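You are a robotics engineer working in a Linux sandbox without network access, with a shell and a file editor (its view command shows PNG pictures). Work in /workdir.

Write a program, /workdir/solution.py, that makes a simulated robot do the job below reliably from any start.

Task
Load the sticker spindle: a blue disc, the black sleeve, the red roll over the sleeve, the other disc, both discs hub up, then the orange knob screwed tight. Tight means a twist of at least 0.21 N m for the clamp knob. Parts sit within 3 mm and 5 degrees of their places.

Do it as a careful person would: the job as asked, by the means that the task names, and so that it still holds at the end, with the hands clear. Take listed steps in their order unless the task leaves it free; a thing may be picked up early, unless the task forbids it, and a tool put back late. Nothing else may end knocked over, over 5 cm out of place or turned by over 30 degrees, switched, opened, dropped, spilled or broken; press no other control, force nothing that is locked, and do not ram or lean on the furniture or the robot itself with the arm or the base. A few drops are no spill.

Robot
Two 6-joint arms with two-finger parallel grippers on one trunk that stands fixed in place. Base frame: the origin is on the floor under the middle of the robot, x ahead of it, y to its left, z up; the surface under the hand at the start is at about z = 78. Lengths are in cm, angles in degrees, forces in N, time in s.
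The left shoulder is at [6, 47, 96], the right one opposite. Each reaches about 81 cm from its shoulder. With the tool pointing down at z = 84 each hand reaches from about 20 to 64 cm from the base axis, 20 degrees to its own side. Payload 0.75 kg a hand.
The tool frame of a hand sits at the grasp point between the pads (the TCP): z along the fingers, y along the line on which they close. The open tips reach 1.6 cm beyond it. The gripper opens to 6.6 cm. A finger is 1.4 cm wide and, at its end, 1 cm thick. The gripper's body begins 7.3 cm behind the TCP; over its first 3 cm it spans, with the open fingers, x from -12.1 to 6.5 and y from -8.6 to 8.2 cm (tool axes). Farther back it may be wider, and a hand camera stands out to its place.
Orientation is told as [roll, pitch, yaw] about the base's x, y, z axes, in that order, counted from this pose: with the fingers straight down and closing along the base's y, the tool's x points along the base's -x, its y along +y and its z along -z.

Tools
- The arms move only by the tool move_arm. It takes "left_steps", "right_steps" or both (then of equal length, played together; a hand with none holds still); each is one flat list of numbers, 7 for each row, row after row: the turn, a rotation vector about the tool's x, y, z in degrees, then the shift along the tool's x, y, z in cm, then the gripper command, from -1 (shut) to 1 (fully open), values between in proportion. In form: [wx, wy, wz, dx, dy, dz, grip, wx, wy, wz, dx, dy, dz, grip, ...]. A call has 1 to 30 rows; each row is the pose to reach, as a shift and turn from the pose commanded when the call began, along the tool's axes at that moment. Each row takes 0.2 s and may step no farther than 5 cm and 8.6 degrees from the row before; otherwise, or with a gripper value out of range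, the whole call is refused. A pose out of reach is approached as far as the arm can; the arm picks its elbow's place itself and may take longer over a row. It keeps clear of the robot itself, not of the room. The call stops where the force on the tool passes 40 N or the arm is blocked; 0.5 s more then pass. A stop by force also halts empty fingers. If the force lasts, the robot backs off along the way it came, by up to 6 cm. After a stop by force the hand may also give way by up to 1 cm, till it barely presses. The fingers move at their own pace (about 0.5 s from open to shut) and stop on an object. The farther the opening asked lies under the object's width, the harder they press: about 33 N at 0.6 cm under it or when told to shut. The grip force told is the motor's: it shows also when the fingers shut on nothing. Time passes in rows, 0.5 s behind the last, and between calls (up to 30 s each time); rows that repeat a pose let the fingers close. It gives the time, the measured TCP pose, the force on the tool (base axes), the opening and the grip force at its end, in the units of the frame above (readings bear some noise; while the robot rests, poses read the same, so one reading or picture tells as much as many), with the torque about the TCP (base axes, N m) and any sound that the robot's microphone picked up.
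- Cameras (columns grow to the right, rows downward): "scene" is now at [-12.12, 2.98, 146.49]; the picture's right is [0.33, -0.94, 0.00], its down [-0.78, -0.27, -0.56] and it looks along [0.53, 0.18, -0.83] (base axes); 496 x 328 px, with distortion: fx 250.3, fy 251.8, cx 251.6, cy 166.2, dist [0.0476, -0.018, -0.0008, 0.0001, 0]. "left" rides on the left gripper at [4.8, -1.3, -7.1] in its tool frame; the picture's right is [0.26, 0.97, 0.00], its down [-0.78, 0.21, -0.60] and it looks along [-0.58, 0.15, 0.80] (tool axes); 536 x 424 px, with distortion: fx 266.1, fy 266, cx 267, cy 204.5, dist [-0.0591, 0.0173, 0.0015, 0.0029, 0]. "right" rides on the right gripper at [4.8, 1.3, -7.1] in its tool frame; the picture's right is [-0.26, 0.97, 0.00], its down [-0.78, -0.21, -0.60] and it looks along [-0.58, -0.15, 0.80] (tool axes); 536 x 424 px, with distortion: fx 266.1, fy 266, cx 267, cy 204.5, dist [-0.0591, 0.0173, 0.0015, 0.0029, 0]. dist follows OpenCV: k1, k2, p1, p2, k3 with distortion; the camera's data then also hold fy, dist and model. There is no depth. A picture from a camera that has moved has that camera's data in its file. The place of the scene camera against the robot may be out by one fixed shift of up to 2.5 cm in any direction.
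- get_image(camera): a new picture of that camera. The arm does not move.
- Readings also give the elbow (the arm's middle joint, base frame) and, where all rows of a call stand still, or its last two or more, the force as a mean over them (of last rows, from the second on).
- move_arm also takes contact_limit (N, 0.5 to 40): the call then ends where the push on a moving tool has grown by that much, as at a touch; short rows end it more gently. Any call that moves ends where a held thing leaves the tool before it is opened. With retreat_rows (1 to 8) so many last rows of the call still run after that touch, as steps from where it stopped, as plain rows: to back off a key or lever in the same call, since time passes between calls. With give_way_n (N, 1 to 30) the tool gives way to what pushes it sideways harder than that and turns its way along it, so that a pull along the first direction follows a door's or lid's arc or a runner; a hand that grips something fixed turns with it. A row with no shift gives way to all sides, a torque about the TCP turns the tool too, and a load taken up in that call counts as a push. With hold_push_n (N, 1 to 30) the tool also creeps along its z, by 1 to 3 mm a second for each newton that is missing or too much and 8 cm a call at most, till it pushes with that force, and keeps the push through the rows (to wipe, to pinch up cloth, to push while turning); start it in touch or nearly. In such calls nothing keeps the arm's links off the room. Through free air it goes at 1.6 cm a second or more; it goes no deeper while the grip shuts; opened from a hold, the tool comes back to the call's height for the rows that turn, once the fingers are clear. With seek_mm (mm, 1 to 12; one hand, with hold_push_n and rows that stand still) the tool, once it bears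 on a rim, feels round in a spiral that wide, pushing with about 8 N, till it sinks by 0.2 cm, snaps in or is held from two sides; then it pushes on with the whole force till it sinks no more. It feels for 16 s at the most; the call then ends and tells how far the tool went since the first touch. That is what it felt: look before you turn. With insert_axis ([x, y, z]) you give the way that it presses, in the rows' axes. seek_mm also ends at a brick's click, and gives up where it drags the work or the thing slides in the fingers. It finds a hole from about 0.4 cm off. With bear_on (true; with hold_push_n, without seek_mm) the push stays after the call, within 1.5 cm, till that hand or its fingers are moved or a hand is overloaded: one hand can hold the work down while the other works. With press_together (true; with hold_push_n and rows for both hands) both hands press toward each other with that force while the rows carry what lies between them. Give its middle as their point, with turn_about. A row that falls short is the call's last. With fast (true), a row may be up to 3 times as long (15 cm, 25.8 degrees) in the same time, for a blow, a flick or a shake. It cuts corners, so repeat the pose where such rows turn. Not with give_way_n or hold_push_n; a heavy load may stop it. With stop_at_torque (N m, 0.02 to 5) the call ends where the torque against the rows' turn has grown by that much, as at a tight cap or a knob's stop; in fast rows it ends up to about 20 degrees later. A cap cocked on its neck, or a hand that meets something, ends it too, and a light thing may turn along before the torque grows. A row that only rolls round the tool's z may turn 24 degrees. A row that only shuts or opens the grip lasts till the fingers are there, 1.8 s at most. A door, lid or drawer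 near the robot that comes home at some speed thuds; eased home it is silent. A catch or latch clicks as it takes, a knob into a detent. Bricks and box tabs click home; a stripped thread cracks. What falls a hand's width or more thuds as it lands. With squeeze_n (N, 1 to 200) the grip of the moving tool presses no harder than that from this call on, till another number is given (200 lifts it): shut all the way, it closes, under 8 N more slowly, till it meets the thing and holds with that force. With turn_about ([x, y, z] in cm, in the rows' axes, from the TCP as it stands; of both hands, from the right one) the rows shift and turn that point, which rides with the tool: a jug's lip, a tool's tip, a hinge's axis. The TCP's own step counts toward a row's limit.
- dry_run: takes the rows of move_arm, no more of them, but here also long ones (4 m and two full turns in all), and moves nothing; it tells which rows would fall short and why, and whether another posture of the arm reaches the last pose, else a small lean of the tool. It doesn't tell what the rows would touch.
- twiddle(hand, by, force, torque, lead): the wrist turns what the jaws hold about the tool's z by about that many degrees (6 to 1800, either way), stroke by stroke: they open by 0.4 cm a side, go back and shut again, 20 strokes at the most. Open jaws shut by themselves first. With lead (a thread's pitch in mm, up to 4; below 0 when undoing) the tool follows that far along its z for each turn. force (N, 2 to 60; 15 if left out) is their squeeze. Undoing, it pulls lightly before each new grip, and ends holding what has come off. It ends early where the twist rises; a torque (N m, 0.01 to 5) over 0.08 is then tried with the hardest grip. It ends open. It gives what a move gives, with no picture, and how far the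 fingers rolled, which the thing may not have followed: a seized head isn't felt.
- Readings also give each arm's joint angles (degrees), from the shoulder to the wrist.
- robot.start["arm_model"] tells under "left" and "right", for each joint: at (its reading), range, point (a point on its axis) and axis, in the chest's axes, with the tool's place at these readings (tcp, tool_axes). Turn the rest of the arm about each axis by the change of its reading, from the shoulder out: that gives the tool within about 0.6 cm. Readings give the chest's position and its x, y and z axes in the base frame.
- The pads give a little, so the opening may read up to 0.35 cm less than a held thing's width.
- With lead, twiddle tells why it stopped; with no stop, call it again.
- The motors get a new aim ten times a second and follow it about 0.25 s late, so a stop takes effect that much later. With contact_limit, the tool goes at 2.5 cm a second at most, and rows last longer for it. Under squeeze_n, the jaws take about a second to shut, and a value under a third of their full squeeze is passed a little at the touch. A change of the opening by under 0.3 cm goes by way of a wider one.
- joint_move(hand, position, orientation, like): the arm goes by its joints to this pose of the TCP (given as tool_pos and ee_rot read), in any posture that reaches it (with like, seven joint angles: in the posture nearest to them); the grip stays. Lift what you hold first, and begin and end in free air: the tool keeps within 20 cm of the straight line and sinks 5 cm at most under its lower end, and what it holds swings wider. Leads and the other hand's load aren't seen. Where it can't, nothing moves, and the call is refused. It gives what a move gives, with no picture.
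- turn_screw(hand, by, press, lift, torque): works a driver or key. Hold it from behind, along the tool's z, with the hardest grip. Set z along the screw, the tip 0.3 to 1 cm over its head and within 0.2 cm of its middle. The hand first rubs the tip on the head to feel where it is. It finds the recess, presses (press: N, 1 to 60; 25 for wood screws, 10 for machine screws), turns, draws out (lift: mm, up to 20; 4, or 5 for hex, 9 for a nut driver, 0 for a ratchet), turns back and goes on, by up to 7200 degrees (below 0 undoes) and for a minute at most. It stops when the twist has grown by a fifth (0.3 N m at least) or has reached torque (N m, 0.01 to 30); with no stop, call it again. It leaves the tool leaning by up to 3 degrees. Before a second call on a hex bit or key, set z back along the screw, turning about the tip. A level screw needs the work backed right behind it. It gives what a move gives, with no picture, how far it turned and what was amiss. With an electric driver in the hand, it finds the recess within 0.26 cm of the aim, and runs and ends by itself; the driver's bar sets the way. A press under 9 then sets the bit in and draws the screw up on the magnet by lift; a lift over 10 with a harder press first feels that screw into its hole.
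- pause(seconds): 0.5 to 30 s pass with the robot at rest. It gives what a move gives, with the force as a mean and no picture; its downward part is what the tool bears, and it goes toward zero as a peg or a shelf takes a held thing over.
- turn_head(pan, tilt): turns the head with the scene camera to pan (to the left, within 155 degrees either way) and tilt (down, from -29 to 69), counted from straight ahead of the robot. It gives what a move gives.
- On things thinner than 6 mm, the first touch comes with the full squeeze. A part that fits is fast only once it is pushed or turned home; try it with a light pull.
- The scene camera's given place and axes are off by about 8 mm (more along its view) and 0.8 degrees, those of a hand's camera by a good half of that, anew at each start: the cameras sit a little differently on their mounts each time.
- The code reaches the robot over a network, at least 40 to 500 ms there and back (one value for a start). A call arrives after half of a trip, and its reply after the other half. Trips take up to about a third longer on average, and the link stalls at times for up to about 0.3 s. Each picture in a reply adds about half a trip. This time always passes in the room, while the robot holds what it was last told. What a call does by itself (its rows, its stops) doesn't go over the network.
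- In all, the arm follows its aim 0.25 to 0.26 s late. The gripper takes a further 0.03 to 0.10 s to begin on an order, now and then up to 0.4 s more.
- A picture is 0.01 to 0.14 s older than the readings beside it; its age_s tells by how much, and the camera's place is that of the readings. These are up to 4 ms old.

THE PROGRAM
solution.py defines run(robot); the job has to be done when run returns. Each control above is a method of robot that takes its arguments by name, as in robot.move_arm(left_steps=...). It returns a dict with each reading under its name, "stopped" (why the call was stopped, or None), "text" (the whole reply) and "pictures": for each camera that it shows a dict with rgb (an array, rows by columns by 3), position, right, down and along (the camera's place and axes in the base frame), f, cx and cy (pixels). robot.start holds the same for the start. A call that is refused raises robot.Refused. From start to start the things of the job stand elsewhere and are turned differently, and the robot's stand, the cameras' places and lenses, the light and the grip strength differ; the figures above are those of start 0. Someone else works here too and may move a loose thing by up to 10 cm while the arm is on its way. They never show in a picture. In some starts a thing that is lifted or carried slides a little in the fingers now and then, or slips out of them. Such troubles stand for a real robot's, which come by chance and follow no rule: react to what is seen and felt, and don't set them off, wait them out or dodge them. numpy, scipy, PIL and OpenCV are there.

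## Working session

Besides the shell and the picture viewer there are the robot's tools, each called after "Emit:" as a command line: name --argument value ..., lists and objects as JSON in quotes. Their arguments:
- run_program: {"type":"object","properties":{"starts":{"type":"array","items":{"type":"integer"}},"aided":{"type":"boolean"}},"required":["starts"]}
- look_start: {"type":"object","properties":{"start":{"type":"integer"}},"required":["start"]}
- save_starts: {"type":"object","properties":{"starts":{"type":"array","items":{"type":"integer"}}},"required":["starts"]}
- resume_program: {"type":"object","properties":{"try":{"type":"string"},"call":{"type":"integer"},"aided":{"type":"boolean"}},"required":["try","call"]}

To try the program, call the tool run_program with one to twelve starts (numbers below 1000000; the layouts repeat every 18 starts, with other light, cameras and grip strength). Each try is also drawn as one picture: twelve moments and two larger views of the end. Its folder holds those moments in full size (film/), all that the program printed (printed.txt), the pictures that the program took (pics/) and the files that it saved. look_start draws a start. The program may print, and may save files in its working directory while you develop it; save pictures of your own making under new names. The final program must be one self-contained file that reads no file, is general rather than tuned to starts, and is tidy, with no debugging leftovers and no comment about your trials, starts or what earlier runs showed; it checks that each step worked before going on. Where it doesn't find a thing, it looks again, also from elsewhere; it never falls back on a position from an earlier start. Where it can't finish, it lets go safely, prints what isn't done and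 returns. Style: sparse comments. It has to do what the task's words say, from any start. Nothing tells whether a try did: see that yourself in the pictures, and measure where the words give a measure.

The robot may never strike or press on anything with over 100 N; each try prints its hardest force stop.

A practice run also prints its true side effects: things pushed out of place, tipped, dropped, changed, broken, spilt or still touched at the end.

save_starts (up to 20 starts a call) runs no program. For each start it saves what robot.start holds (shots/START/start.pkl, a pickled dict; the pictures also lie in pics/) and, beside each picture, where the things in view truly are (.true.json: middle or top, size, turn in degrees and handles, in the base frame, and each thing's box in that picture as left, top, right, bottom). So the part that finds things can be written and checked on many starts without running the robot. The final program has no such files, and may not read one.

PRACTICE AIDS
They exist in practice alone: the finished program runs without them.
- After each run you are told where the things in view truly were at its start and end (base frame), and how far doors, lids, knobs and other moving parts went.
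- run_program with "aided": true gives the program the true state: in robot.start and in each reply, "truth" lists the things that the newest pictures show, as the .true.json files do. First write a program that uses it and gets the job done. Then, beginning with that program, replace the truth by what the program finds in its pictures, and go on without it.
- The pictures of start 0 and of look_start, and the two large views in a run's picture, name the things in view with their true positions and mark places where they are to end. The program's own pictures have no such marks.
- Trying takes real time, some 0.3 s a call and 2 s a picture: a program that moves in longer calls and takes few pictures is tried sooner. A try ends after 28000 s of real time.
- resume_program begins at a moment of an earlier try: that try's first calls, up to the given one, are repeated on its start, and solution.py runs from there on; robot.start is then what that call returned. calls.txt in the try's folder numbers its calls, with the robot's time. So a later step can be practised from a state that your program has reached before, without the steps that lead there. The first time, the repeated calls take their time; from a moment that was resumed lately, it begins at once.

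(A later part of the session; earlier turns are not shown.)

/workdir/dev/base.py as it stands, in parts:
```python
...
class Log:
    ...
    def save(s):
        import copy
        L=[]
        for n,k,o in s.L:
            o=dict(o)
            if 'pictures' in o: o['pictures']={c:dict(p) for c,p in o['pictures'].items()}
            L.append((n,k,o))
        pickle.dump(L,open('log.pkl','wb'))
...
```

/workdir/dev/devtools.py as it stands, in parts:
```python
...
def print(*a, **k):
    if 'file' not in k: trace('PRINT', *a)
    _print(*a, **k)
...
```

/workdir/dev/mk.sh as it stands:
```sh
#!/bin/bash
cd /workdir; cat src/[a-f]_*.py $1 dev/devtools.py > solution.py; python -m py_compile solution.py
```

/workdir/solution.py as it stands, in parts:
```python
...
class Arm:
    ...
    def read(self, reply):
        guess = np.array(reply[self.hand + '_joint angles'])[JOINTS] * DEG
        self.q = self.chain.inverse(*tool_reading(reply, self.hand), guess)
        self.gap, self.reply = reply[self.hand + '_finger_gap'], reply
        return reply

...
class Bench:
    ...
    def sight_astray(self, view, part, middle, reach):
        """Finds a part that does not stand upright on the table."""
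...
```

```bash
cd /workdir && cp solution.py dev/final_2.py && ls runs/033_start25/pics | head -20 && sed -n 960,1260p solution.py
```

```text
000_left.json
000_left.png
000_right.json
000_right.png
000_scene.json
000_scene.png
005_scene.json
005_scene.png
007_right.json
007_right.png
010_right.json
010_right.png
013_right.json
013_right.png
015_right.json
015_right.png
019_left.json
019_left.png
022_left.json
022_left.png

def best_yaw(arm, pose, opening, rise, cloud, table):
    """The cheapest yaw for the tool pose that pose(yaw) gives, as (cost, yaw)."""
    best = np.inf, 0.
    for cost, yaw in sorted((strain(arm, *pose(yaw), rise), yaw) for yaw in YAWS):
        if cost < best[0]:
            best = min(best, (cost + risk(arm, *pose(yaw), opening, cloud, table), yaw))
    return best


# ---------------------------------------------------------------- moving about and seeing

# each part in its order, with the height of its seat above the table
STACK = [('disc', 1.35), ('sleeve', 3.15), ('roll', 1.78), ('disc', 7.55), ('knob', 9.37)]
SLEEVE_TOP = 7.55
THREAD_START = 10.
SEAT_TOLERANCE = .35
# the front of the plate that carries the arms
PLATE = np.array([11.5, 0, 82]) + box((6, 1.5), (60, 1.5), (2, 2))
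HEAD_POSES = (0, 50), (30, 45), (-30, 45), (0, 62), (0, 35)


def resting_level(kind, seat):
    """Where a part comes to rest on the spindle by itself."""
    return THREAD_START if kind == 'knob' else seat


class Bench:
    """Knows where things are, and moves the arms over them."""

    def __init__(self, robot):
        self.robot, self.survey, self.map = robot, Survey(), TableMap()
        self.arms = [Arm(robot, hand, self.survey) for hand in HANDS]
        self.level = self.survey.add([TABLE], .6)
        self.spindle = Thing(self.survey, 'spindle', self.level)
        self.parts = [Thing(self.survey, kind, self.level) for kind, _ in STACK]
        self.stack, self.active, self.explored, self.head_shift = [], None, False, np.zeros(3)
        self.survey.solve()

    @property
    def table(self):
        return self.survey.x[self.level[0]]

    def standing(self, *but):
        return [t for t in [self.spindle] + self.parts if t.state not in ('lost', 'held') and t not in but]

    def obstacles(self, *but):
        return np.vstack([t.cloud() for t in self.standing(*but)] + [self.map.cloud(self.table), PLATE])

    def screens(self, thing):
        return [t.screen for t in self.standing(thing) if t.seen]

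    def axis_point(self, rise):
        return self.spindle.foot + rise * UP

    def nearest_arm(self, point):
        return min(self.arms, key=lambda arm: norm(point - arm.chain.shoulder))

    def vacant(self, thing, foot):
        return all(norm((foot - t.middle)[:2]) > radius(t.kind) + radius(thing.kind) - 1.2
                   for t in self.standing(thing) if t.seen or thing.state == 'lost')

    def free_spots(self, part, near):
        size = radius(part.kind) + part.toppled * height(part.kind) / 2
        spots = self.map.spots(size + 1.5) + self.table * UP
        for thing in self.standing(part):
            spots = spots[np.linalg.norm((spots - thing.middle)[:, :2], axis=1) > radius(thing.kind) + size + 3]
        return spots[np.argsort(np.linalg.norm(spots - near, axis=1))]

    def rise(self, arm, level):
        """Straight up; from where the arm is at full stretch the hand leans as well."""
        p, R = arm.pose()
        straight = [z for z in np.arange(level, p[2] + 1, -1.) if arm.chain.slack(np.r_[p[:2], z], R) > -.5]
        for z in straight[:1] + [level]:
            if arm.pose()[0][2] < z - 1.:
                goal = np.r_[p[:2], z]
                if z not in straight:
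                    R = arm.chain.leaned(goal, R)
                    goal = arm.chain.within_reach(goal, R)
                if arm.line(goal, R):
                    raise Trouble(f'the {arm.hand} arm was stopped on its way up')

    def park(self, arm):
        side = np.sign(arm.chain.shoulder[1])
        self.rise(arm, self.table + TRAVEL)
        arm.swing(np.array([20., 30 * side, self.table + 27]), tool_axes(-50 * DEG * side))
        if self.active is arm:
            self.active = None

    def travel(self, arm, p, R, hanging=0.):
        """Up, over everything, and to the spot above the pose."""
        if self.active not in (None, arm):
            self.park(self.active)
        self.active = arm
        level = self.table + TRAVEL + hanging
        self.rise(arm, level)
        arm.swing(arm.chain.within_reach(np.r_[p[:2], max(p[2], level)], R), R)

    def view_from(self, arm, target, distance, twist=0.):
        for lean in np.arange(0, 61, 5) * DEG:
            R = tool_axes(arm.chain.heading(target) + twist * (1 - lean), lean)
            p = target - R @ [-2., 0, distance]
            p[2] = max(p[2], self.table + max(TRAVEL + 2, .9 * distance))
            if arm.chain.slack(p, R) > 1:
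                break
        self.travel(arm, p, R)
        if arm.opening != OPEN:
            arm.grip(OPEN)

    def head_view(self, pan, tilt):
        if self.active:
            self.park(self.active)
        self.robot.turn_head(pan=pan, tilt=tilt)
        view = View(self.robot.get_image(camera='scene')['pictures']['scene'])
        view.p += self.head_shift
        return view

    def sighting(self, arm, view, thing, fit):
        depth_share = .003 + .0012 * norm(fit.centre - fit.eye) / radius(thing.kind)
        return arm, view.q, fit, (thing.index, PIVOT[thing.kind]), *fit.as_measurement(depth_share, .7 * DEG)

    def sight(self, arm, view, thing, middle, reach):
        """Finds an upright thing within reach of a point and adds it to the survey."""
        fixed, calibrated = thing.state == 'fitted' or thing is self.spindle, arm.looks > 1
        spread = (1, 1, .3, .02, .02, .01) if calibrated else (1, 1, 1.2, .07, .07, .01)
        starts = [middle] if thing.seen and calibrated else []
        if not (fixed and starts):
            starts += [foot for _, foot in candidates(view, thing.kind, middle, reach) if self.vacant(thing, foot)]
        for foot in starts[:4]:
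            fit = fit_thing(view, thing.kind, foot, np.eye(3), spread, screens=self.screens(thing),
                            threaded=thing.state == 'fitted')
            if fit.quality < (.88 if thing.toppled else .65) or fit.inner_quality < .35 or fit.cover < .45:
                continue
            if calibrated and not fixed and (abs(fit.origin[2] - self.table) > .7 or fit.axis[2] < .99):
                continue
            if thing.state in ('lost', 'fallen') or self.survey.surprise(self.sighting(arm, view, thing, fit)) > 6:
                if fixed:
                    continue
                trial = Thing(self.survey, thing.kind, self.level)
                trial.put(fit.origin)
                if self.survey.surprise(self.sighting(arm, view, trial, fit)) > 6:
                    continue
                thing.put(fit.origin)
            self.survey.sightings.append(self.sighting(arm, view, thing, fit))
            thing.seen, thing.latest = True, fit.shifted(self.table - fit.origin[2])
            return True
        return False

    def astray_fits(self, view, part, middle, reach):
        """Fits of a part in any pose: as last seen, end for end, on the spindle, and wherever its colour shows."""
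        kind, screens, spread = part.kind, self.screens(part), (1, 1, .6, .15, .15, .15)
        if part.state == 'fallen':
            yield fit_thing(view, kind, part.foot, part.axes, spread, screens=screens)
            far_end = part.foot + sum(SHAPES[kind]['solid'][0][1:]) * part.axes[:, 2]
            yield fit_thing(view, kind, far_end, part.axes * [1, -1, -1], spread, screens=screens)
        if norm((middle - self.spindle.foot)[:2]) < reach and kind == STACK[len(self.stack)][0]:
            poses = [(self.axis_point(z), np.eye(3)) for z in np.arange(STACK[len(self.stack)][1], TIP, .2)]
            yield search(view, kind, poses, box((.2, .1), (.2, .1), (0, 1)), (.3, .3, .3, .05, .05, .01), screens, True)
        for _, spot in candidates(view, kind, middle, reach, .2, fallen=True)[:4]:
            yield search(view, kind, resting_poses(kind, spot), box((1.5, .15), (1.5, .15), (0, 1)), spread, screens)

    def sight_astray(self, view, part, middle, reach):
        """Finds a part that does not stand upright on the table."""
        for fit in self.astray_fits(view, part, middle, reach):
            gap = fit.origin[2] + lowest(part.kind, fit.axis) - self.table
            centre = fit.origin + fit.axis * height(part.kind) / 2
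            twin = any(t.kind == part.kind and norm(t.middle - centre) < 2 for t in self.standing(part))
            if fit.quality < .7 or fit.inner_quality < .35 or fit.cover < .45 or twin or not -1 < gap < TIP:
                continue
            if part.seen and norm(part.middle - centre) < 1 or (
                    fit.cover > .85 and colour_share(view, part.kind, fit, self.screens(part)) > .35):
                part.lay(fit.shifted(-gap) if gap < .5 else fit.origin, fit.axis)
                part.seen, part.latest = True, part.foot
                return True
        return False

    def look(self, arm, wanted=None):
        """Takes a hand picture and returns the things that were found in it."""
        view, found = arm.picture(), []
        if arm.opening == OPEN and arm.finger_fits < 4:
            fit = fit_fingers(view, *arm.pose(view.q), OPEN)
            if fit.quality > .7:
                self.survey.sightings.append((arm, view.q, fit, None, *fit.as_measurement(.004, .15 * DEG)))
                arm.finger_fits += 1
                self.survey.solve()
                arm.place(view)
        below = np.r_[view.p[:2], self.table] + view.R[:, 2] * [6, 6, 0]
        bare = all(part.state != 'fitted' for part in self.parts)
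        for thing in [self.spindle] * bare + self.parts:
            if thing.state == 'held' or thing.state == 'lost' and not arm.looks:
                continue
            if thing.state == 'lost':
                middle, reach = below, 25
            else:
                in_view = view.shows(view.project(thing.foot + ring(1.5, PIVOT[thing.kind], 6))).all()
                middle = np.r_[thing.middle[:2], self.table] if thing.state == 'fallen' else thing.foot
                reach = 12 if in_view or thing is wanted or not thing.seen else 3
            if self.sight(arm, view, thing, middle, reach) or (
                    thing is wanted and self.sight_astray(view, thing, middle, reach)):
                found.append(thing)
                if not arm.looks and len(found) == 1:
                    self.survey.solve()
                    arm.place(view)
        self.survey.solve()
        arm.place(view)
        arm.looks += bool(found)
        if arm.looks > 1:
            self.map.add(view, self.table, self.standing())
        return found

    def guess_places(self, view, spindle_foot):
        """Rough places of everything from the head camera."""
        for thing in [self.spindle] + self.parts:
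            thing.lose()
        self.spindle.put(spindle_foot)
        for part in sorted(self.parts, key=lambda t: -radius(t.kind)):
            for _, foot in candidates(view, part.kind, spindle_foot, 40, .2):
                apart = all(norm(foot - t.foot) > radius(t.kind) + radius(part.kind) for t in self.standing())
                if apart and on_table(view, foot):
                    part.put(foot)
                    break

    def calibrate(self, arm):
        """Views the spindle from several sides; False if it is not there."""
        seen = 0
        for count, view in enumerate(((26, 0), (18, 1.1), (18, -1.1), (15, 0), (22, .6), (22, -.6), (30, 0), (17, 0))):
            self.view_from(arm, self.spindle.foot, *view)
            seen += self.spindle in self.look(arm)
            if seen >= 4 and arm.finger_fits >= 2 or count > 2 and not seen:
                break
        return seen >= 3 and arm.finger_fits >= 1

    def explore(self):
        """Finds the spindle, calibrates both arms on it and looks for the parts."""
        for arm in self.arms:
            self.park(arm)
        for pose in HEAD_POSES:
            view = self.head_view(*pose)
            for _, foot in candidates(view, 'spindle', np.array([42., 0, self.table]), 30, .45)[:2]:
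                self.guess_places(view, foot)
                if all(self.calibrate(arm) for arm in sorted(self.arms, key=lambda a: norm(foot - a.chain.shoulder))):
                    self.head_shift = (self.spindle.foot - foot) * [1, 1, 0]
                    for part in self.parts:
                        if not part.seen:
                            self.find(part)
                    self.explored = True
                    return
        raise Missing('the spindle was not found')

    def hunches(self, part):
        """Where to look for a part: where it was, where the head camera sees its like, then all over."""
        if part.index is not None:
            yield np.r_[part.middle[:2], self.table], 0.
            yield np.r_[part.middle[:2], self.table], 1.
        views = [self.head_view(*pose) for pose in HEAD_POSES[:2]]
        for fallen in (False, True):
            for view in views:
                feet = [foot for _, foot in candidates(view, part.kind, self.spindle.foot, 65, .15, fallen)]
                yield from [(foot, 0.) for foot in feet if self.vacant(part, foot) and on_table(view, foot)][:2]
        for spot in np.array([(x, y, self.table) for y in (0, 18, -18, 36, -36, 54, 72) for x in (30, 50)]):
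            if any(on_table(view, spot) for view in views):
                yield spot, 0.

    def find(self, part):
        part.lose()
        for spot, twist in self.hunches(part):
            arm = self.nearest_arm(spot)
            self.view_from(arm, spot, 25, twist)
            if part in self.look(arm, part):
                return True
        return False

    def in_tool(self, arm, part, hold, threaded=False):
        """Measures the pose of a part between the fingers in the tool's axes; None if it is not seen there."""
        view = arm.picture()
        p, R = arm.pose(view.q)
        view.p, view.R = (view.p - p) @ R, R.T @ view.R
        screens, spread = [((self.spindle.foot - p) @ R, R.T, 'spindle')], (.3, .1, .3, .03, .06, .01)
        best = fit_thing(view, part.kind, *hold, spread, (7, 4, 3, 3), screens, threaded)
        if best.quality < .72:
            swings = [turn([0, tilt * DEG, 0]) for tilt in range(-30, 31, 5)]
            poses = [(UP + swing @ (hold[0] - UP), swing @ hold[1]) for swing in swings]
            other = search(view, part.kind, poses, box((1.5, .1), (0, 1), (2, .1)), spread, screens, threaded)
            best = other if other.matched > 1.15 * best.matched + 3 else best
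        change = norm(np.cross(best.axis, hold[1][:, 2]))
        if best.quality < .5 or best.cover < .3:
            return None
        axes = hold[1] if change < (3.5 if part.kind == 'knob' else .8) * DEG else best.axes
        return best.centre - PIVOT[part.kind] * axes[:, 2], axes

    def mount(self, part, level):
        part.index = np.r_[self.spindle.index[:2], self.survey.add([self.table + level], .7)]
        part.axes, part.state, part.seen = np.eye(3), 'fitted', True

    def seated(self, arm, part, low, high):
        """Looks whether a part sits between these heights on the spindle."""
        level = np.clip(part.foot[2] - self.table, low, high) if part.state == 'fallen' else high
        self.mount(part, level)
        for distance, twist in ((13, 0), (12, .9), (12, -.9)):
            self.view_from(arm, self.axis_point(level), distance, twist)
            if part in self.look(arm):
```

Emit:
look_start --start 25

```text
time_s: 0.0
left_tool_pos: [27.58, 9.17, 110.06]
left_ee_rot: [0.6, 0.3, 0.0]
left_wrist_force: [-1.0, 0.9, 0.3]
left_ft_torque: [-0.01, 0.01, 0.0]
left_finger_gap: 6.61
left_grasp_force: 0.2
left_joint angles: [60.3, 17.4, 0.0, 58.8, 0.0, 104.5, 60.2]
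left_elbow: [13.14, 34.2, 122.99]
right_tool_pos: [31.56, -16.11, 109.33]
right_ee_rot: [-0.5, 0.4, 0.1]
right_wrist_force: [0.4, 0.3, 0.6]
right_ft_torque: [0.05, 0.0, 0.03]
right_finger_gap: 6.58
right_grasp_force: 0.0
right_joint angles: [50.4, 9.3, 0.0, 71.8, 0.0, 99.6, 50.2]
right_elbow: [12.77, -38.6, 124.57]
chest position: [0.01, -0.01, 96.01]
chest axes: [[1.0, 0.0, 0.0], [0.0, 1.0, 0.0], [0.0, 0.0, 1.0]]
head pan, tilt: [9.1, 50.9]
pictures: runs/034_start25/pics/000_scene.png, runs/034_start25/pics/000_right.png, runs/034_start25/pics/000_left.png
```

View /workdir/runs/034_start25/pics/000_scene.png

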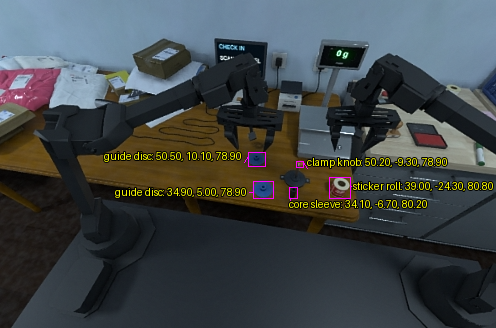

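```bash
cd /workdir && python -c "
from PIL import Image
fs=['005_scene','007_right','010_right','019_left']
ims=[Image.open(f'runs/033_start25/pics/{f}.png').convert('RGB') for f in fs]
W=Image.new('RGB',(1072,848))
for i,im in enumerate(ims): W.paste(im,((i%2)*536,(i//2)*424))
W.save('/tmp/m25.png')"
```

```text
(no output)
```

View /tmp/m25.png

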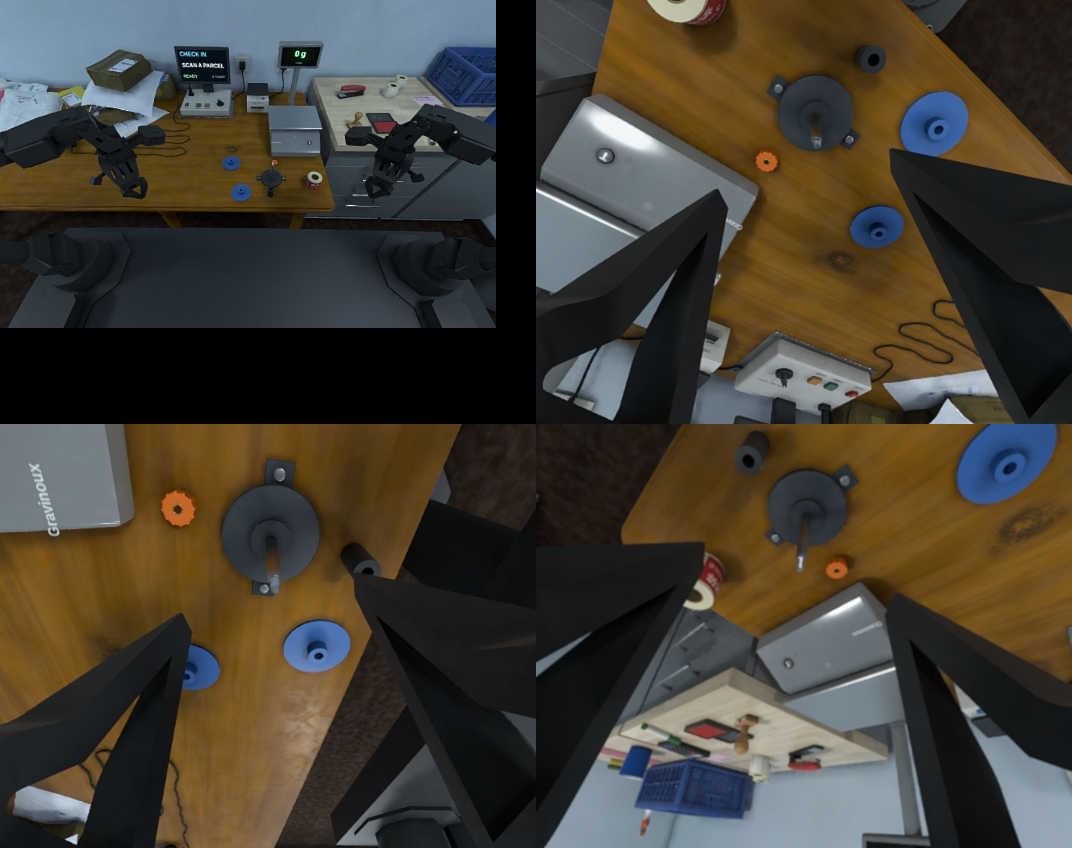

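```bash
cd /workdir && sed -n 1260,1660p solution.py
```

```text
            if part in self.look(arm):
                if low - SEAT_TOLERANCE < part.foot[2] - self.table < high + SEAT_TOLERANCE:
                    return True
        part.lose()
        return False


# ---------------------------------------------------------------- the job

# leans of the fingers against a part's axis, for a part that stands and for one that is toppled
LEANS = np.array([0, 6, 12, 18, 24, 30, 36]) * DEG
RIGHTING_LEANS = np.array([57, -43, 137, -123, 147, -133, 90, -90, 180]) * DEG
PITCH = .1
# twists in N m: one that is safely tight, and the one that is aimed for
TIGHT, AMPLE = .25, .33


class Job(Bench):
    tight = False

    def leg(self, part, start, goal, rise, around):
        """The cheapest way to take a part from a pose to a point: (cost, arm, lean, yaw, end yaw)."""
        kind, cloud, toppled = part.kind, self.obstacles(part), start[1][2, 2] < .6
        best, opening = (np.inf,), approach_opening(kind)
        for lean in RIGHTING_LEANS[:2 if kind == 'disc' else None] if toppled else LEANS:
            hold = planned_hold(kind, lean)
            least = 2 * min((set_down_tilt(kind, lean) - standing_tilts(kind)) ** 2) if toppled else 8 * lean ** 2
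            for arm in self.arms:
                if least < best[0]:
                    cost, yaw = best_yaw(arm, partial(gripping, kind, *start, lean), opening, 4., cloud, self.table)
                    if least + cost < best[0]:
                        more, end = best_yaw(arm, partial(placing, kind, hold, goal), opening, rise, around, self.table)
                        best = min(best, (least + cost + more, arm, lean, yaw, end), key=lambda way: way[0])
        return best

    def last_leg(self, part, start, seat):
        around = self.obstacles(part, self.spindle, *self.stack)
        return self.leg(part, start, self.axis_point(seat), TIP + 1 - seat, around)

    def route(self, part, seat):
        """The first leg toward the spindle, and the spot on the table where it ends if it gets no farther."""
        start, via = (part.foot, part.axes), None
        best = (np.inf,) if part.toppled else self.last_leg(part, start, seat)
        if best[0] > 4:
            cloud, least = self.obstacles(part), best[0] - 2
            for spot in self.free_spots(part, np.array([32., 0, self.table]))[:60:4]:
                first = self.leg(part, start, spot, 4., cloud)
                cost = first[0] + (self.last_leg(part, (spot, np.eye(3)), seat)[0] if first[0] < least else 0)
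                if cost < least:
                    best, via, least = first, spot, cost
        if best[0] == np.inf:
            part.seen = False
            raise Trouble(f'there is no room to take the {part.kind}')
        return best[1:], via

    def approach(self, arm, part, lean, yaw):
        """Brings the open fingers round a part and gives its pose between them; None if it is elsewhere."""
        kind, planned, axis = part.kind, part.middle, part.axes[:, 2]
        p, R = gripping(kind, part.foot, part.axes, lean, yaw)
        point, way = planned_hold(kind, lean)[0], UP if part.toppled else axis
        above = ((part.foot - p) @ way - lowest(kind, -axis if part.toppled else -UP) + 2) * way

        def in_place():
            return norm(part.middle - planned) < 1 and part.axes[:, 2] @ axis > .98

        self.travel(arm, p + above + UP, R)
        arm.opening = approach_opening(kind)
        self.look(arm, part)
        if not in_place() or clearance(p, R, arm.opening, self.obstacles(part), self.table - .2) < .1:
            return None
        if arm.line(part.foot - R @ point + above + UP, R, pace=1.) or part not in self.look(arm, part):
            part.seen = False
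            return None
        if not in_place():
            return None
        foot, R = part.latest, align(axis, part.axes[:, 2]) @ R
        p = foot - R @ point
        if arm.margin(p, R) < DEG:
            return None
        arm.settle(p + above, R, point, .25, 2)
        if not arm.ease(p + .3 * way, R):
            raise Trouble(f'the fingers met something above the {kind}')
        arm.settle(p, R, point, .13, 3)
        p, R = arm.pose()
        hold = self.in_tool(arm, part, ((foot - p) @ R, R.T @ part.axes))
        return (hold[0], R.T @ part.axes) if hold is not None and norm(hold[0] - point) < .6 else None

    def pinches(self, arm, part):
        return abs(arm.gap + .12 - GRIP_WIDTH[part.kind]) < .3

    def pick(self, arm, part, lean, yaw):
        """Takes a part and lifts it; False if that has to be done afresh."""
        planned = gripping(part.kind, part.foot, part.axes, lean, yaw)
        hold = self.approach(arm, part, lean, yaw)
        if hold is None:
            arm.mishaps.append(planned)
            return False
        arm.grip(0, squeeze_n=200)
        if not self.pinches(arm, part):
            raise Trouble(f'the fingers missed the {part.kind}')
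        stood = part.state == 'loose'
        part.state, part.hold = 'held', (hold[0] * [1, 0, 1], hold[1])
        for level in (arm.pose()[0][2] + 4, self.table + TRAVEL):
            self.rise(arm, level)
            self.check_hold(arm, part)
            if stood and part.regrips < 3 and grip_depth(part.kind, part.hold) < .75:
                part.regrips += 1
                self.put_down(arm, part, part.foot, yaw)
                return False
        return True

    def check_hold(self, arm, part, threaded=False):
        """Tells how far the part has slid in the hand; infinite if it is felt there but not seen."""
        hold = self.in_tool(arm, part, part.hold, threaded)
        if not arm.loaded:
            raise Trouble(f'the {part.kind} left the hand')
        if hold is None:
            return np.inf
        slid, part.hold = norm(hold[0] - part.hold[0]), hold
        return slid

    def held_foot(self, arm, part):
        p, R = arm.pose()
        return p + R @ part.hold[0]

    def carry(self, arm, part, point, yaw):
        p, R = placing(part.kind, part.hold, np.r_[point[:2], self.table + TIP + 2], yaw)
        self.travel(arm, p, R, p[2] - self.table - TRAVEL)
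        self.check_hold(arm, part)

    def lower(self, arm, part, point, yaw, pace=.5):
        """Moves the held part toward a point and tells how far above it the part stays."""
        p, R = placing(part.kind, part.hold, point, yaw)
        arm.line(p, R, pace=pace, contact_limit=16)
        if not arm.loaded:
            raise Trouble(f'the {part.kind} left the hand')
        return (self.held_foot(arm, part) - p - R @ part.hold[0])[2]

    def put_down(self, arm, part, spot, yaw):
        self.lower(arm, part, spot + 1.5 * UP, yaw, 1.)
        self.check_hold(arm, part)
        for _ in range(4):
            if self.lower(arm, part, spot, yaw) < .12:
                break
        upright = (arm.pose()[1] @ part.hold[1])[2, 2] > .995
        if not upright:
            arm.mishaps.append(arm.pose())
        part.put(self.held_foot(arm, part))
        part.seen = upright
        arm.grip(approach_opening(part.kind))
        self.rise(arm, self.table + TRAVEL)

    def enter(self, arm, part, rim, yaw):
        """Gets the held part's hole over a rim at this height of the spindle."""
        threaded, depth = rim < TIP, .55 if part.kind == 'knob' else .8
        for _ in range(5):
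            for _ in range(3):
                p, R = placing(part.kind, part.hold, self.axis_point(rim + .55), yaw)
                if arm.chain.slack(p, R) < -.8 or (R @ part.hold[1])[2, 2] < .999:
                    raise Trouble(f'the {part.kind} is held too aslant to reach the spindle')
                arm.settle(p, R, part.hold[0], .1)
                slid = self.check_hold(arm, part, threaded)
                if slid < .08:
                    break
            if slid == np.inf and not threaded:
                raise Trouble(f'the {part.kind} is not seen in the hand')
            goal = self.axis_point(rim - depth)
            if not any(self.lower(arm, part, goal, yaw, .3) < depth - .35 for _ in range(2)):
                arm.feel_down()
            self.check_hold(arm, part, True)
            offset = self.held_foot(arm, part) - self.axis_point(rim)
            if offset[2] < -.3 and norm(offset[:2]) < .45:
                return
        raise Trouble(f'the {part.kind} did not go on')

    def thread(self, arm, part, seat, yaw):
        """Slides the held part down the spindle to where it rests, and lets go."""
        rest = resting_level(part.kind, seat)

        def left():
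            return self.held_foot(arm, part)[2] - self.table - rest

        self.carry(arm, part, self.spindle.foot, yaw)
        self.enter(arm, part, TIP, yaw)
        if part.kind == 'roll':
            self.lower(arm, part, self.axis_point(SLEEVE_TOP + 1.), yaw)
            self.enter(arm, part, SLEEVE_TOP, yaw)
        for _ in range(10):
            before = left()
            if before < .3:
                break
            self.lower(arm, part, self.axis_point(rest + (.7 if before > 1.5 else .1)), yaw)
            self.check_hold(arm, part, True)
            if left() > max(before - .15, .9):
                self.enter(arm, part, rest + left(), yaw)
        if left() > .9:
            raise Trouble(f'the {part.kind} sticks on the spindle')
        arm.grip(approach_opening(part.kind))
        self.confirm(arm, part, seat)

    def confirm(self, arm, part, seat):
        if not self.seated(arm, part, seat, resting_level(part.kind, seat)):
            raise Trouble(f'the {part.kind} is not on its seat')
        self.stack.append(part)

    def plan_flip(self, disc):
        cloud = self.obstacles(disc)

        def cost(arm, yaw):
            return sum(strain(arm, p, R, 8.) + risk(arm, p, R, SCOOP_OPENING, cloud, self.table)
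                       for p, R in (scooping(disc.middle, yaw, side) for side in (1, -1)))

        least, arm, yaw = min(((cost(arm, yaw), arm, yaw) for arm in self.arms for yaw in YAWS), key=lambda w: w[0])
        if least == np.inf:
            raise Trouble('there is no room to turn the disc over')
        return arm, yaw

    def flip(self, disc):
        """Turns over a disc that lies hub down: scoops up its rim, pinches it, rolls the wrist and lets it down."""
        (arm, yaw), planned = self.plan_flip(disc), disc.middle
        back, scoop = np.array([[-1.6, 0, 0], [2., 0, 2.9]]) @ turn([0, 0, yaw]).T
        p, R = scooping(planned, yaw, 1)
        self.travel(arm, p, R)
        arm.opening = SCOOP_OPENING
        for rise in (8., 3.):
            arm.line(p + back + rise * UP, R)
            if disc not in self.look(arm, disc) or norm(disc.middle - planned) > 1:
                return
        p, R = scooping(disc.middle, yaw, 1)
        if not arm.ease(p + back + .4 * UP, R):
            raise Trouble('the fingers met something beside the disc')
        for offset in (back, 0):
            arm.settle(p + offset, R, within=.1, tries=3)
        arm.line(p + scoop, R, pace=.4)
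        arm.grip(0, squeeze_n=200)
        if not .15 < arm.gap < .7:
            raise Trouble('the fingers missed the rim of the disc')
        p, R = scooping(disc.middle, yaw, -1)
        self.travel(arm, p, R, 5.)
        arm.ease(p + scoop, R)
        arm.grip(SCOOP_OPENING)
        arm.ease(p + 2 * back + .5 * UP, R)

    def load(self, kind, seat):
        """Brings the next part one step nearer to its seat."""
        waiting = [t for t in self.parts if t.kind == kind and t not in self.stack]
        part = min(waiting, key=lambda t: (t.state == 'loose', t.index is None or norm(t.foot - self.spindle.foot)))
        if not part.seen and not any(self.find(part) for _ in range(3)):
            raise Missing(f'the {kind} was not found')
        offset = part.foot - self.spindle.foot
        if norm(offset[:2]) < .5 and not part.toppled and offset[2] < resting_level(kind, seat) + SEAT_TOLERANCE:
            return self.confirm(self.nearest_arm(part.foot), part, seat)
        if kind == 'disc' and part.axes[2, 2] < -.9:
            self.flip(part)
            return part.lose()
        (arm, lean, yaw, end_yaw), via = self.route(part, seat)
        if not self.pick(arm, part, lean, yaw):
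            return
        if via is None:
            self.thread(arm, part, seat, end_yaw)
        else:
            self.carry(arm, part, via, end_yaw)
            self.put_down(arm, part, via, end_yaw)

    def take_knob(self, arm, knob, level):
        """Winds the open hand back and closes it lightly on the knob."""
        point, ribs = np.array([0, 0, .75]), self.axis_point(level + 1.2)
        arm.roll(-arm.room_to_roll(-1), 22 * DEG)
        R = arm.pose()[1]
        R = arm.chain.leaned(ribs, align(R[:, 2], -UP) @ R)
        arm.settle(ribs - R @ point, R, point, .12)
        arm.relax()
        arm.grip(0, squeeze_n=16)
        if not self.pinches(arm, knob):
            raise Trouble('the fingers missed the knob')

    def cinch(self, arm, friction):
        """Turns on in small steps with the full grip, and gives the two highest twists."""
        arm.grip(0, squeeze_n=200)
        twists = [0.]
        for step in range(20):
            stopped = arm.roll(5 * DEG, 2.5 * DEG)
            twists.append(arm.twist() - friction)
            second, best = sorted(twists)[-2:]
            skids = stopped or twists[-1] < best - .12
            runs_free = step > 4 and np.mean(twists[-4:]) < .1
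            if second > TIGHT and best > AMPLE or skids or runs_free or arm.room_to_roll(1) < -5 * DEG:
                break
        return second, best

    def tighten(self, knob, seat):
        """Screws the knob down stroke by stroke, till one grip shows an ample twist or two show a tight one."""
        arm = self.nearest_arm(self.spindle.foot)
        level = knob.foot[2] - self.table
        p = self.axis_point(level + 2.2)
        R = tool_axes(arm.chain.heading(p))
        self.travel(arm, p + 3 * UP, arm.chain.leaned(p + 3 * UP, R))
        arm.opening = 4.6
        if not arm.ease(p, arm.chain.leaned(p, R)):
            raise Trouble('the fingers met something above the knob')
        idle, proofs = [.04], 0
        for _ in range(14):
            self.take_knob(arm, knob, max(level, seat))
            before, overdue = arm.q[5], level < seat - .15
            stopped = arm.roll(arm.room_to_roll(1) - overdue * 60 * DEG, 16 * DEG, stop_at_torque=.12)
            level -= PITCH * abs(arm.q[5] - before) / (2 * np.pi)
            if not (stopped or overdue):
                idle.append(arm.twist())
            elif arm.room_to_roll(1) > 40 * DEG:
                second, best = self.cinch(arm, np.clip(np.median(idle), .03, .1))
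                if second > TIGHT:
                    proofs += 2 if best > AMPLE else 1
            arm.grip(4.)
            if proofs >= 2:
                break
        if not self.seated(arm, knob, seat, seat):
            raise Trouble('the knob is not down on the disc')
        if proofs < 2:
            raise Trouble('the knob does not get tight')
        self.tight = True

    def stow(self, arm, part):
        """Puts a held part on a free spot of the table."""
        cloud, opening = self.obstacles(part), approach_opening(part.kind)
        ways = [(*best_yaw(arm, partial(placing, part.kind, part.hold, spot), opening, 4., cloud, self.table), spot)
                for spot in self.free_spots(part, part.foot)[:60:2]]
        cost, yaw, spot = min(ways, key=lambda way: max(way[0], 2), default=(np.inf, 0, None))
        if cost == np.inf:
            yaw, spot = arm.chain.heading(part.foot), np.r_[part.foot[:2], self.table]
        self.carry(arm, part, spot, yaw)
        self.put_down(arm, part, spot, yaw)

    def recover(self):
        """Frees the working hand and raises it; what it still holds goes back on the table."""
        arm = self.active
        if arm is None:
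            return
        arm.mishaps.append(arm.pose())
        arm.rest()
        for part in [t for t in self.parts if t.state == 'held']:
            if arm.loaded:
                self.stow(arm, part)
            else:
                part.put(arm.pose()[0])
                part.lose()
        if arm.opening == 0:
            arm.grip(min(arm.gap + 2, OPEN))
        self.rise(arm, self.table + TRAVEL)

    def work(self):
        setbacks, failed = 0, False
        for _ in range(60):
            try:
                if failed:
                    self.recover()
                failed = False
                if not self.explored:
                    self.explore()
                elif len(self.stack) < len(STACK):
                    self.load(*STACK[len(self.stack)])
                else:
                    return self.tighten(self.stack[-1], STACK[-1][1])
            except (Trouble, self.robot.Refused) as trouble:
                setbacks, failed = setbacks + 1, True
                if setbacks > 10:
                    raise
                print('Trying again:', trouble)
                if len(self.stack) == len(STACK):
                    self.stack.pop().lose()
        raise Trouble('too many attempts')

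    def withdraw(self):
        """Lets go and takes the working hand away."""
        for _ in range(3):
            try:
                if self.active:
                    self.recover()
                    self.park(self.active)
            except (Trouble, self.robot.Refused) as trouble:
                print('The hand is not yet clear:', trouble)


def run(robot):
    job = Job(robot)
    try:
        job.work()
    except Exception as trouble:
        print('Stopped:', trouble)
    job.withdraw()
    if job.tight:
        print('The spindle is loaded and the knob is tight.')
    else:
        undone = [f'the {kind} is not fitted' for kind, _ in STACK[len(job.stack):]]
        print('Not done:', ', '.join(undone + ['the knob is not tight']))
```

```bash
cd /workdir && cat src/b_vision.py
```

```text
# ---------------------------------------------------------------- pictures

WOOD = np.array([130., 88., 20.])
BLUE, COOL, ORANGE, RED, LIGHT, DARK, CREAM, BRASS, DULL = range(9)
MIXES = np.float32([(-1, 0, 1), (-.15, 0, 1), (1, -1.4, 0), (.7, -1.1, 0), (.33, .34, .33), (-.5, -.4, -.1),
                    (0, .5, .5), (-.6, 1, 0)])
COLOURS = {'disc': 'blue', 'sleeve': 'black', 'roll': 'red or cream', 'knob': 'orange or brass'}

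# solid: cylinders as (radius, bottom, top)
# edges: (style, radius, height, 1 at an upper end or -1 at a lower, the contrast that drops across it)
SHAPES = {
    'disc': dict(solid=[(4., 0, .4), (1.2, 0, 1.8)],
                 edges=[('rim', 4.01, .4, 1, BLUE), ('rim', 4., .08, -1, BLUE), ('crease', 1.2, 1.82, 1, LIGHT),
                        ('hole', .545, 1.8, 1, DARK), ('hole', .545, 0, -1, DARK)]),
    'sleeve': dict(solid=[(1.2, 0, 4.4)],
                   edges=[('rim', 1.195, 4.4, 1, DULL), ('rim', 1.195, 0, -1, DULL), ('side', 1.19, (.2, 4.2), 0, DULL),
                          ('hole', .545, 4.4, 1, DARK), ('hole', .545, 0, -1, DARK)]),
    'roll': dict(solid=[(2.8, 0, 5.6)],
                 edges=[('face', 2.8, 5.6, 1, CREAM), ('face', 2.8, 0, -1, CREAM), ('wall', 2.8, (.6, 5.), 0, RED),
                        ('band', 2.8, 5.17, 1, RED), ('band', 2.8, .43, -1, RED),
                        ('mark', 1.46, 5.6, 1, DARK), ('mark', 1.46, 0, -1, DARK)]),
    'knob': dict(solid=[(1.32, .6, 1.8), (.78, 0, 1.8)], ribs=.05,
                 edges=[('rim', 1.3, 1.8, 1, ORANGE), ('rim', 1.33, .57, -1, ORANGE),
                        ('side', 1.36, (.8, 1.65), 0, ORANGE), ('mark', .457, 1.8, 1, BRASS),
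                        ('mark', .77, 0, -1, BRASS), ('brim', .77, 0, -1, COOL)]),
    'spindle': dict(solid=[(4.4, 0, .85), (.5, 0, 10.75)],
                    edges=[('rim', 4.4, .85, 1, COOL), ('rim', 4.4, 0, -1, COOL), ('crease', 1.79, 1.35, 1, LIGHT)]),
}


def radius(kind):
    return SHAPES[kind]['solid'][0][0]


def height(kind):
    return SHAPES[kind]['solid'][-1][2]


def lowest(kind, axis):
    """How far above its foot the lowest point of a thing lies when its axis points this way."""
    return min(z * axis[2] - r * norm(axis[:2]) for r, *ends in SHAPES[kind]['solid'] for z in ends)


def finger_corners(gap, side):
    corners = np.array([(1.05, -.06, 1.7), (-.15, -.06, 1.7), (1.05, .35, 1.7), (-.15, .35, 1.7),
                        (-2.5, .55, -5), (2.15, .55, -4), (2.25, 2.75, -4), (-2.5, 2.75, -5)])
    return (corners + [0, gap / 2, 0]) * [1, side, 1]


def block_corners(gap, side):
    return np.array([(x, side * (gap / 2 + y), z) for x in (-2.5, 2.4) for y in (-.1, 4.) for z in (-4.1, -6.)])


class View:
    """One picture, its colours scaled so that the table's wood always looks the same."""

    def __init__(self, picture):
        self.p = np.array(picture['position'], float)
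        self.R = turn(turn_vector(np.array([picture['right'], picture['down'], picture['along']], float).T))
        self.focal = np.array([picture['f'], picture.get('fy', picture['f'])])
        self.centre = np.array([picture['cx'], picture['cy']])
        self.dist = picture.get('dist', [0] * 5)
        self.raw = np.asarray(picture['rgb'], np.float32)[..., :3]
        self.size = np.array(self.raw.shape[1::-1])
        self.blind = np.zeros(self.raw.shape[:2], np.uint8)
        self.maps = {}
        r, g, b = self.raw[::3, ::3].reshape(-1, 3).T
        wood = (r > 1.15 * g) & (r < 2. * g) & (b < .5 * g) & (g > 18)
        gain = WOOD[:2] / [np.median(r[wood]), np.median(g[wood])] if wood.sum() > 300 else np.ones(2)
        self.rgb = self.raw * np.float32([gain[0], gain[1], gain[1]])
        vivid = np.ptp(self.rgb, axis=2) + .6 * np.maximum(self.rgb.min(2) - 55, 0)
        self.contrasts = np.dstack([self.rgb @ MIXES.T, -vivid])

    def pixels(self, X):
        """Pixels of points given in the camera's own axes."""
        z = np.maximum(X[..., 2], .05)
        x, y = np.clip(X[..., 0] / z, -2.5, 2.5), np.clip(X[..., 1] / z, -2.5, 2.5)
        k1, k2, p1, p2, k3 = self.dist
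        r2 = np.minimum(x * x + y * y, 2.2)
        scale = 1 + r2 * (k1 + r2 * (k2 + r2 * k3))
        return np.stack([x * scale + 2 * p1 * x * y + p2 * (r2 + 2 * x * x),
                         y * scale + 2 * p2 * x * y + p1 * (r2 + 2 * y * y)], -1) * self.focal + self.centre

    def project(self, X):
        return self.pixels((X - self.p) @ self.R)

    def cells(self, uv):
        ij = np.clip(np.rint(uv).astype(int), 0, self.size - 1)
        return ij[..., 1], ij[..., 0]

    def shows(self, uv):
        return ((uv > 3) & (uv < self.size - 4)).all(-1) & (self.blind[self.cells(uv)] == 0)

    def mask(self, points):
        hull = cv2.convexHull(np.rint(self.project(points)).astype(np.int32))
        cv2.fillConvexPoly(self.blind, hull, 1)

    def colour(self, name):
        """How much each pixel looks like the named colour, from 0 to 1."""
        if not self.maps:
            r, g, b = cv2.GaussianBlur(self.rgb, (0, 0), .7).transpose(2, 0, 1) + 6
            warm, cool, hue = r / g, b / g, (g - b) / np.maximum(r - b, 1)
            neutral = ramp(cool, .5, .75) * ramp(b / r, 1.65, 1.35) * ramp(warm, 1.45, 1.25)
            self.maps = dict(
                wood=ramp(r - b, 28, 45) * ramp(b / r, .78, .68) * ramp(hue, .36, .46) * ramp(hue, .88, .78),
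                plain=ramp(np.abs(r - b) / g, .35, .2) * ramp(g, 55, 65),
                blue=ramp(b / r, 1.35, 1.8) * ramp(b, 45, 80),
                orange=ramp(warm + .9 * np.clip(cool - .4, 0, .35), 1.58, 1.85) * ramp(r, 110, 165) * ramp(g, 50, 75),
                brass=ramp(warm, 1.32, 1.2) * ramp(cool, .36, .46) * ramp(cool, .85, .75) * ramp(g, 50, 70),
                red=ramp(warm, 1.7, 2.3) * ramp(cool, .55, .8),
                cream=ramp(g, 115, 150) * ramp(cool, .5, .65) * ramp(cool, 1.15, 1.) * ramp(warm, 1.4, 1.25),
                grey=neutral * ramp(g, 135, 105) * ramp(g, 22, 38),
                black=ramp(g, 125, 95) * ramp(cool, .45, .72) * ramp(warm, 1.55, 1.3) * ramp(b / r, 1.7, 1.4))
        return np.maximum.reduce([self.maps[part] for part in name.split(' or ')])

    def share(self, colour, points):
        """The share of a colour among the points that show, and the share of the points that show."""
        uv = self.project(points)
        shown = self.shows(uv)
        return (self.colour(colour)[self.cells(uv)] * shown).sum(-1) / np.maximum(shown.sum(-1), 1), shown.mean(-1)


def ring(r, z, count):
    a = np.arange(count) * 2 * np.pi / count
    return np.c_[r * np.cos(a), r * np.sin(a), np.full(count, z)]


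def surface(kind):
    return np.vstack([ring(r, z, int(8 + 7 * r))
                      for r, _, top in SHAPES[kind]['solid'] for z in np.arange(top, 0, -1.)])


def patches(kind, toward, fallen):
    """Where a thing has which colour, and where that colour has to end.

    toward: the level direction to the camera for each candidate place."""
    across = np.cross(UP, toward)

    def wall(r, angles, heights):
        return np.stack([r * np.cos(a) * toward + r * np.sin(a) * across + z * UP
                         for a in angles for z in heights], 1)

    if fallen:
        r, middle = radius(kind), min(radius(kind), height(kind))
        return ([(COLOURS[kind], ring(.65 * r, middle, 12))],
                [(COLOURS[kind], ring(np.hypot(r, height(kind) / 2) + .9, middle, 16))])
    if kind == 'disc':
        return [('blue', np.vstack([ring(2.4, .4, 8), ring(3.4, .4, 16)]))], [('blue', ring(4.7, .2, 16))]
    if kind == 'spindle':
        return ([('grey', np.vstack([ring(2.4, .8, 8), ring(3.7, .8, 16)]))],
                [('grey', ring(5.3, .4, 18)), ('black', ring(5.3, .4, 18))])
    if kind == 'knob':
        return [('orange', ring(.85, 1.7, 10))], [('orange', ring(2.2, 1.2, 12)), ('red', ring(2.2, 1.2, 12))]
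    if kind == 'roll':
        return [('cream', ring(2.1, 5.6, 14))], [('cream', ring(3.6, 5.6, 14)), ('cream', ring(.6, 5.6, 4))]
    body = np.concatenate([wall(.8, (-1.2, 0, 1.2), (.3, 1.6, 3., 4.4)), wall(.7, (2.4, 3.9), (4.4,))], 1)
    around = [wall(1.9, (a,), (.5, 2.2, 4.)) for a in (-1.57, 1.57)]
    around += [wall(2., (-.6, 0, .6), (0,)), wall(2., (2.5, 3.14, 3.8), (4.4,))]
    return [('black', body)], [('black', points) for points in around]


def likeness(view, kind, places, fallen):
    """For each place, how well the picture fits a thing of that kind there."""
    inner, outer = patches(kind, unit((view.p - places) * [1, 1, 0] + 1e-6), fallen)
    score, lenience = np.ones(len(places)), .4 if len(outer) > 2 else 0
    for groups, wanted in ((inner, True), (outer, False)):
        for colour, offsets in groups:
            share, shown = view.share(colour, places[:, None] + offsets)
            fitting = (share if wanted else 1 - share) * ramp(shown, .2, .6)
            score *= fitting if wanted else lenience + (1 - lenience) * fitting
    if kind in ('sleeve', 'spindle'):
        score *= ramp(view.share('wood', places[:, None] + ring(radius(kind) + 1.6 + fallen, 0, 20))[0], .1, .5)
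    return score


def on_table(view, spot):
    """Whether the head camera sees the table's wood round a spot, short of the equipment at the back."""
    return spot[0] < 66 and view.share('wood', spot + ring(7, 0, 24))[0] > .3


def candidates(view, kind, middle, reach, least=.3, fallen=False):
    """The best places for a thing within reach of a point, as (score, place), best first."""
    pitch = .25 if radius(kind) < 2 else .4
    line = np.arange(-reach, reach + pitch, pitch)
    places = middle + np.stack(np.broadcast_arrays(line[:, None], line, 0.), -1).reshape(-1, 3)
    colour, offsets = patches(kind, np.array([[1., 0, 0]]), fallen)[0][0]
    probe = offsets.reshape(-1, 3)[::4] * ([0, 0, 1] if kind == 'sleeve' else 1)
    places = places[view.colour(colour)[view.cells(view.project(places[:, None] + probe))].mean(1) > .2]
    places = places[np.linalg.norm(places - middle, axis=1) <= reach]
    if not len(places):
        return []
    score, found = likeness(view, kind, places, fallen), []
    while len(found) < 8 and score.max() > least:
        best = score.argmax()
        apart = np.linalg.norm(places - places[best], axis=1)
        top = (apart < 1.) & (score > .93 * score[best])
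        found.append((score[best], places[top].mean(0)))
        score[apart < 1.7 * radius(kind)] = 0
    return found
```

```bash
cd /workdir && cp -r src src_v7 && python - <<'E'
f='src/e_plan.py'
import glob
for f in sorted(glob.glob('src/[a-f]_*.py')):
    s=open(f).read()
    a="thing is wanted and self.sight_astray(view, thing, middle, reach)):"
    if a in s:
        s=s.replace(a,"thing is wanted and self.explored and self.sight_astray(view, thing, middle, reach)):")
        open(f,'w').write(s); print('patched',f)
E
cat dev/mk.sh; sh dev/mk.sh; grep -n "self.explored" solution.py
```

```text
patched src/f_job.py
#!/bin/bash
cd /workdir; cat src/[a-f]_*.py $1 dev/devtools.py > solution.py; python -m py_compile solution.py
1000:        self.stack, self.active, self.explored, self.head_shift = [], None, False, np.zeros(3)
1165:                    thing is wanted and self.explored and self.sight_astray(view, thing, middle, reach)):
1213:                    self.explored = True
1635:                if not self.explored:
```

Emit:
run_program --starts '[25,43,61]'

```text
start 25: the program ran to its end; ended at 460 s after 259 calls; force stops 0; side effects: none; picture: runs/035_start25/film.png
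truly, at the start (base frame, cm): guide disc middle [34.9, 5.0, 78.9], turned 94.0 degrees; core sleeve middle [34.1, -6.7, 80.2], turned -99.0 degrees; sticker roll middle [39.0, -24.3, 80.8], turned -37.0 degrees; guide disc middle [50.5, 10.1, 78.9], turned -58.0 degrees; clamp knob middle [50.2, -9.3, 78.9], turned 38.0 degrees; parcel scale tare button middle [57.6, -25.0, 84.4], slid to -0.0 (shut 0.0, open 0.2)
truly, at the end (base frame, cm): guide disc middle [42.3, -7.5, 80.3], turned 58.0 degrees; sticker roll middle [42.3, -7.4, 82.6], turned -22.0 degrees; guide disc middle [42.2, -7.5, 86.5], turned -73.0 degrees; clamp knob middle [42.2, -7.5, 88.3], turned -85.0 degrees; parcel scale tare button middle [57.6, -25.0, 84.4], slid to -0.0 (shut 0.0, open 0.2)
truly, parts that move: parcel scale tare button slides from 0 (shut) to 2 (open) mm: -0 at the start, -0 to -0 on the way, -0 at the end; mode dial turns from -40 (shut) to 40 (open) degrees: -40 at the start, -40 to -40 on the way, -40 at the end; undo key slides from 0 (shut) to 3 (open) mm: -0 at the start, -0 to -0 on the way, -0 at the end; print key slides from 0 (shut) to 3 (open) mm: -0 at the start, -0 to -0 on the way, -0 at the end; feed key slides from 0 (shut) to 3 (open) mm: -0 at the start, -0 to -0 on the way, -0 at the end
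Trying again: the disc left the hand
The spindle is loaded and the knob is tight.

start 43: the program ran to its end; ended at 413 s after 260 calls; force stops 0; side effects: none; picture: runs/035_start43/film.png
truly, at the start (base frame, cm): guide disc middle [34.9, 5.0, 78.9], turned 94.0 degrees; core sleeve middle [34.1, -6.7, 80.2], turned -99.0 degrees; sticker roll middle [39.0, -24.3, 80.8], turned -37.0 degrees; guide disc middle [50.5, 10.1, 78.9], turned -58.0 degrees; clamp knob middle [50.2, -9.4, 78.9], turned 38.0 degrees; parcel scale tare button middle [57.6, -25.0, 84.4], slid to -0.0 (shut 0.0, open 0.2)
truly, at the end (base frame, cm): guide disc middle [42.2, -7.6, 80.3], turned 79.0 degrees; sticker roll middle [42.2, -7.5, 82.6], turned -26.0 degrees; guide disc middle [42.2, -7.5, 86.5], turned -73.0 degrees; clamp knob middle [42.2, -7.5, 88.3], turned -91.0 degrees; parcel scale tare button middle [57.6, -25.0, 84.4], slid to -0.0 (shut 0.0, open 0.2)
truly, parts that move: parcel scale tare button slides from 0 (shut) to 2 (open) mm: -0 at the start, -0 to -0 on the way, -0 at the end; feed key slides from 0 (shut) to 3 (open) mm: -0 at the start, -0 to -0 on the way, -0 at the end; printer lid turns from 0 (shut) to 105 (open) degrees: -0 at the start, -0 to -0 on the way, -0 at the end; mode dial turns from -40 (shut) to 40 (open) degrees: -40 at the start, -40 to -40 on the way, -40 at the end; undo key slides from 0 (shut) to 3 (open) mm: -0 at the start, -0 to -0 on the way, -0 at the end; print key slides from 0 (shut) to 3 (open) mm: -0 at the start, -0 to -0 on the way, -0 at the end
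The spindle is loaded and the knob is tight.

start 61: the program ran to its end; ended at 456 s after 257 calls; force stops 0; side effects: none; picture: runs/035_start61/film.png
truly, at the start (base frame, cm): guide disc middle [34.9, 5.0, 78.9], turned 94.0 degrees; core sleeve middle [34.1, -6.7, 80.2], turned -99.0 degrees; sticker roll middle [39.0, -24.3, 80.8], turned -37.0 degrees; guide disc middle [50.5, 10.1, 78.9], turned -58.0 degrees; clamp knob middle [50.2, -9.3, 78.9], turned 38.0 degrees; parcel scale tare button middle [57.6, -25.0, 84.4], slid to -0.0 (shut 0.0, open 0.2); rubber stamp middle [66.0, -46.0, 90.9], turned -80.0 degrees; parcel scale middle [69.5, -19.0, 97.0], turned -90.0 degrees
truly, at the end (base frame, cm): guide disc middle [42.2, -7.4, 80.3], turned 77.0 degrees; sticker roll middle [42.3, -7.4, 82.6], turned -27.0 degrees; guide disc middle [42.2, -7.5, 86.5], turned -73.0 degrees; clamp knob middle [42.2, -7.5, 88.3], turned -145.0 degrees; parcel scale tare button middle [57.6, -25.0, 84.4], slid to -0.0 (shut 0.0, open 0.2)
truly, parts that move: parcel scale tare button slides from 0 (shut) to 2 (open) mm: -0 at the start, -0 to -0 on the way, -0 at the end; feed key slides from 0 (shut) to 3 (open) mm: -0 at the start, -0 to -0 on the way, -0 at the end; mode dial turns from -40 (shut) to 40 (open) degrees: -40 at the start, -40 to -40 on the way, -40 at the end; undo key slides from 0 (shut) to 3 (open) mm: -0 at the start, -0 to -0 on the way, -0 at the end; print key slides from 0 (shut) to 3 (open) mm: -0 at the start, -0 to -0 on the way, -0 at the end
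The spindle is loaded and the knob is tight.
```

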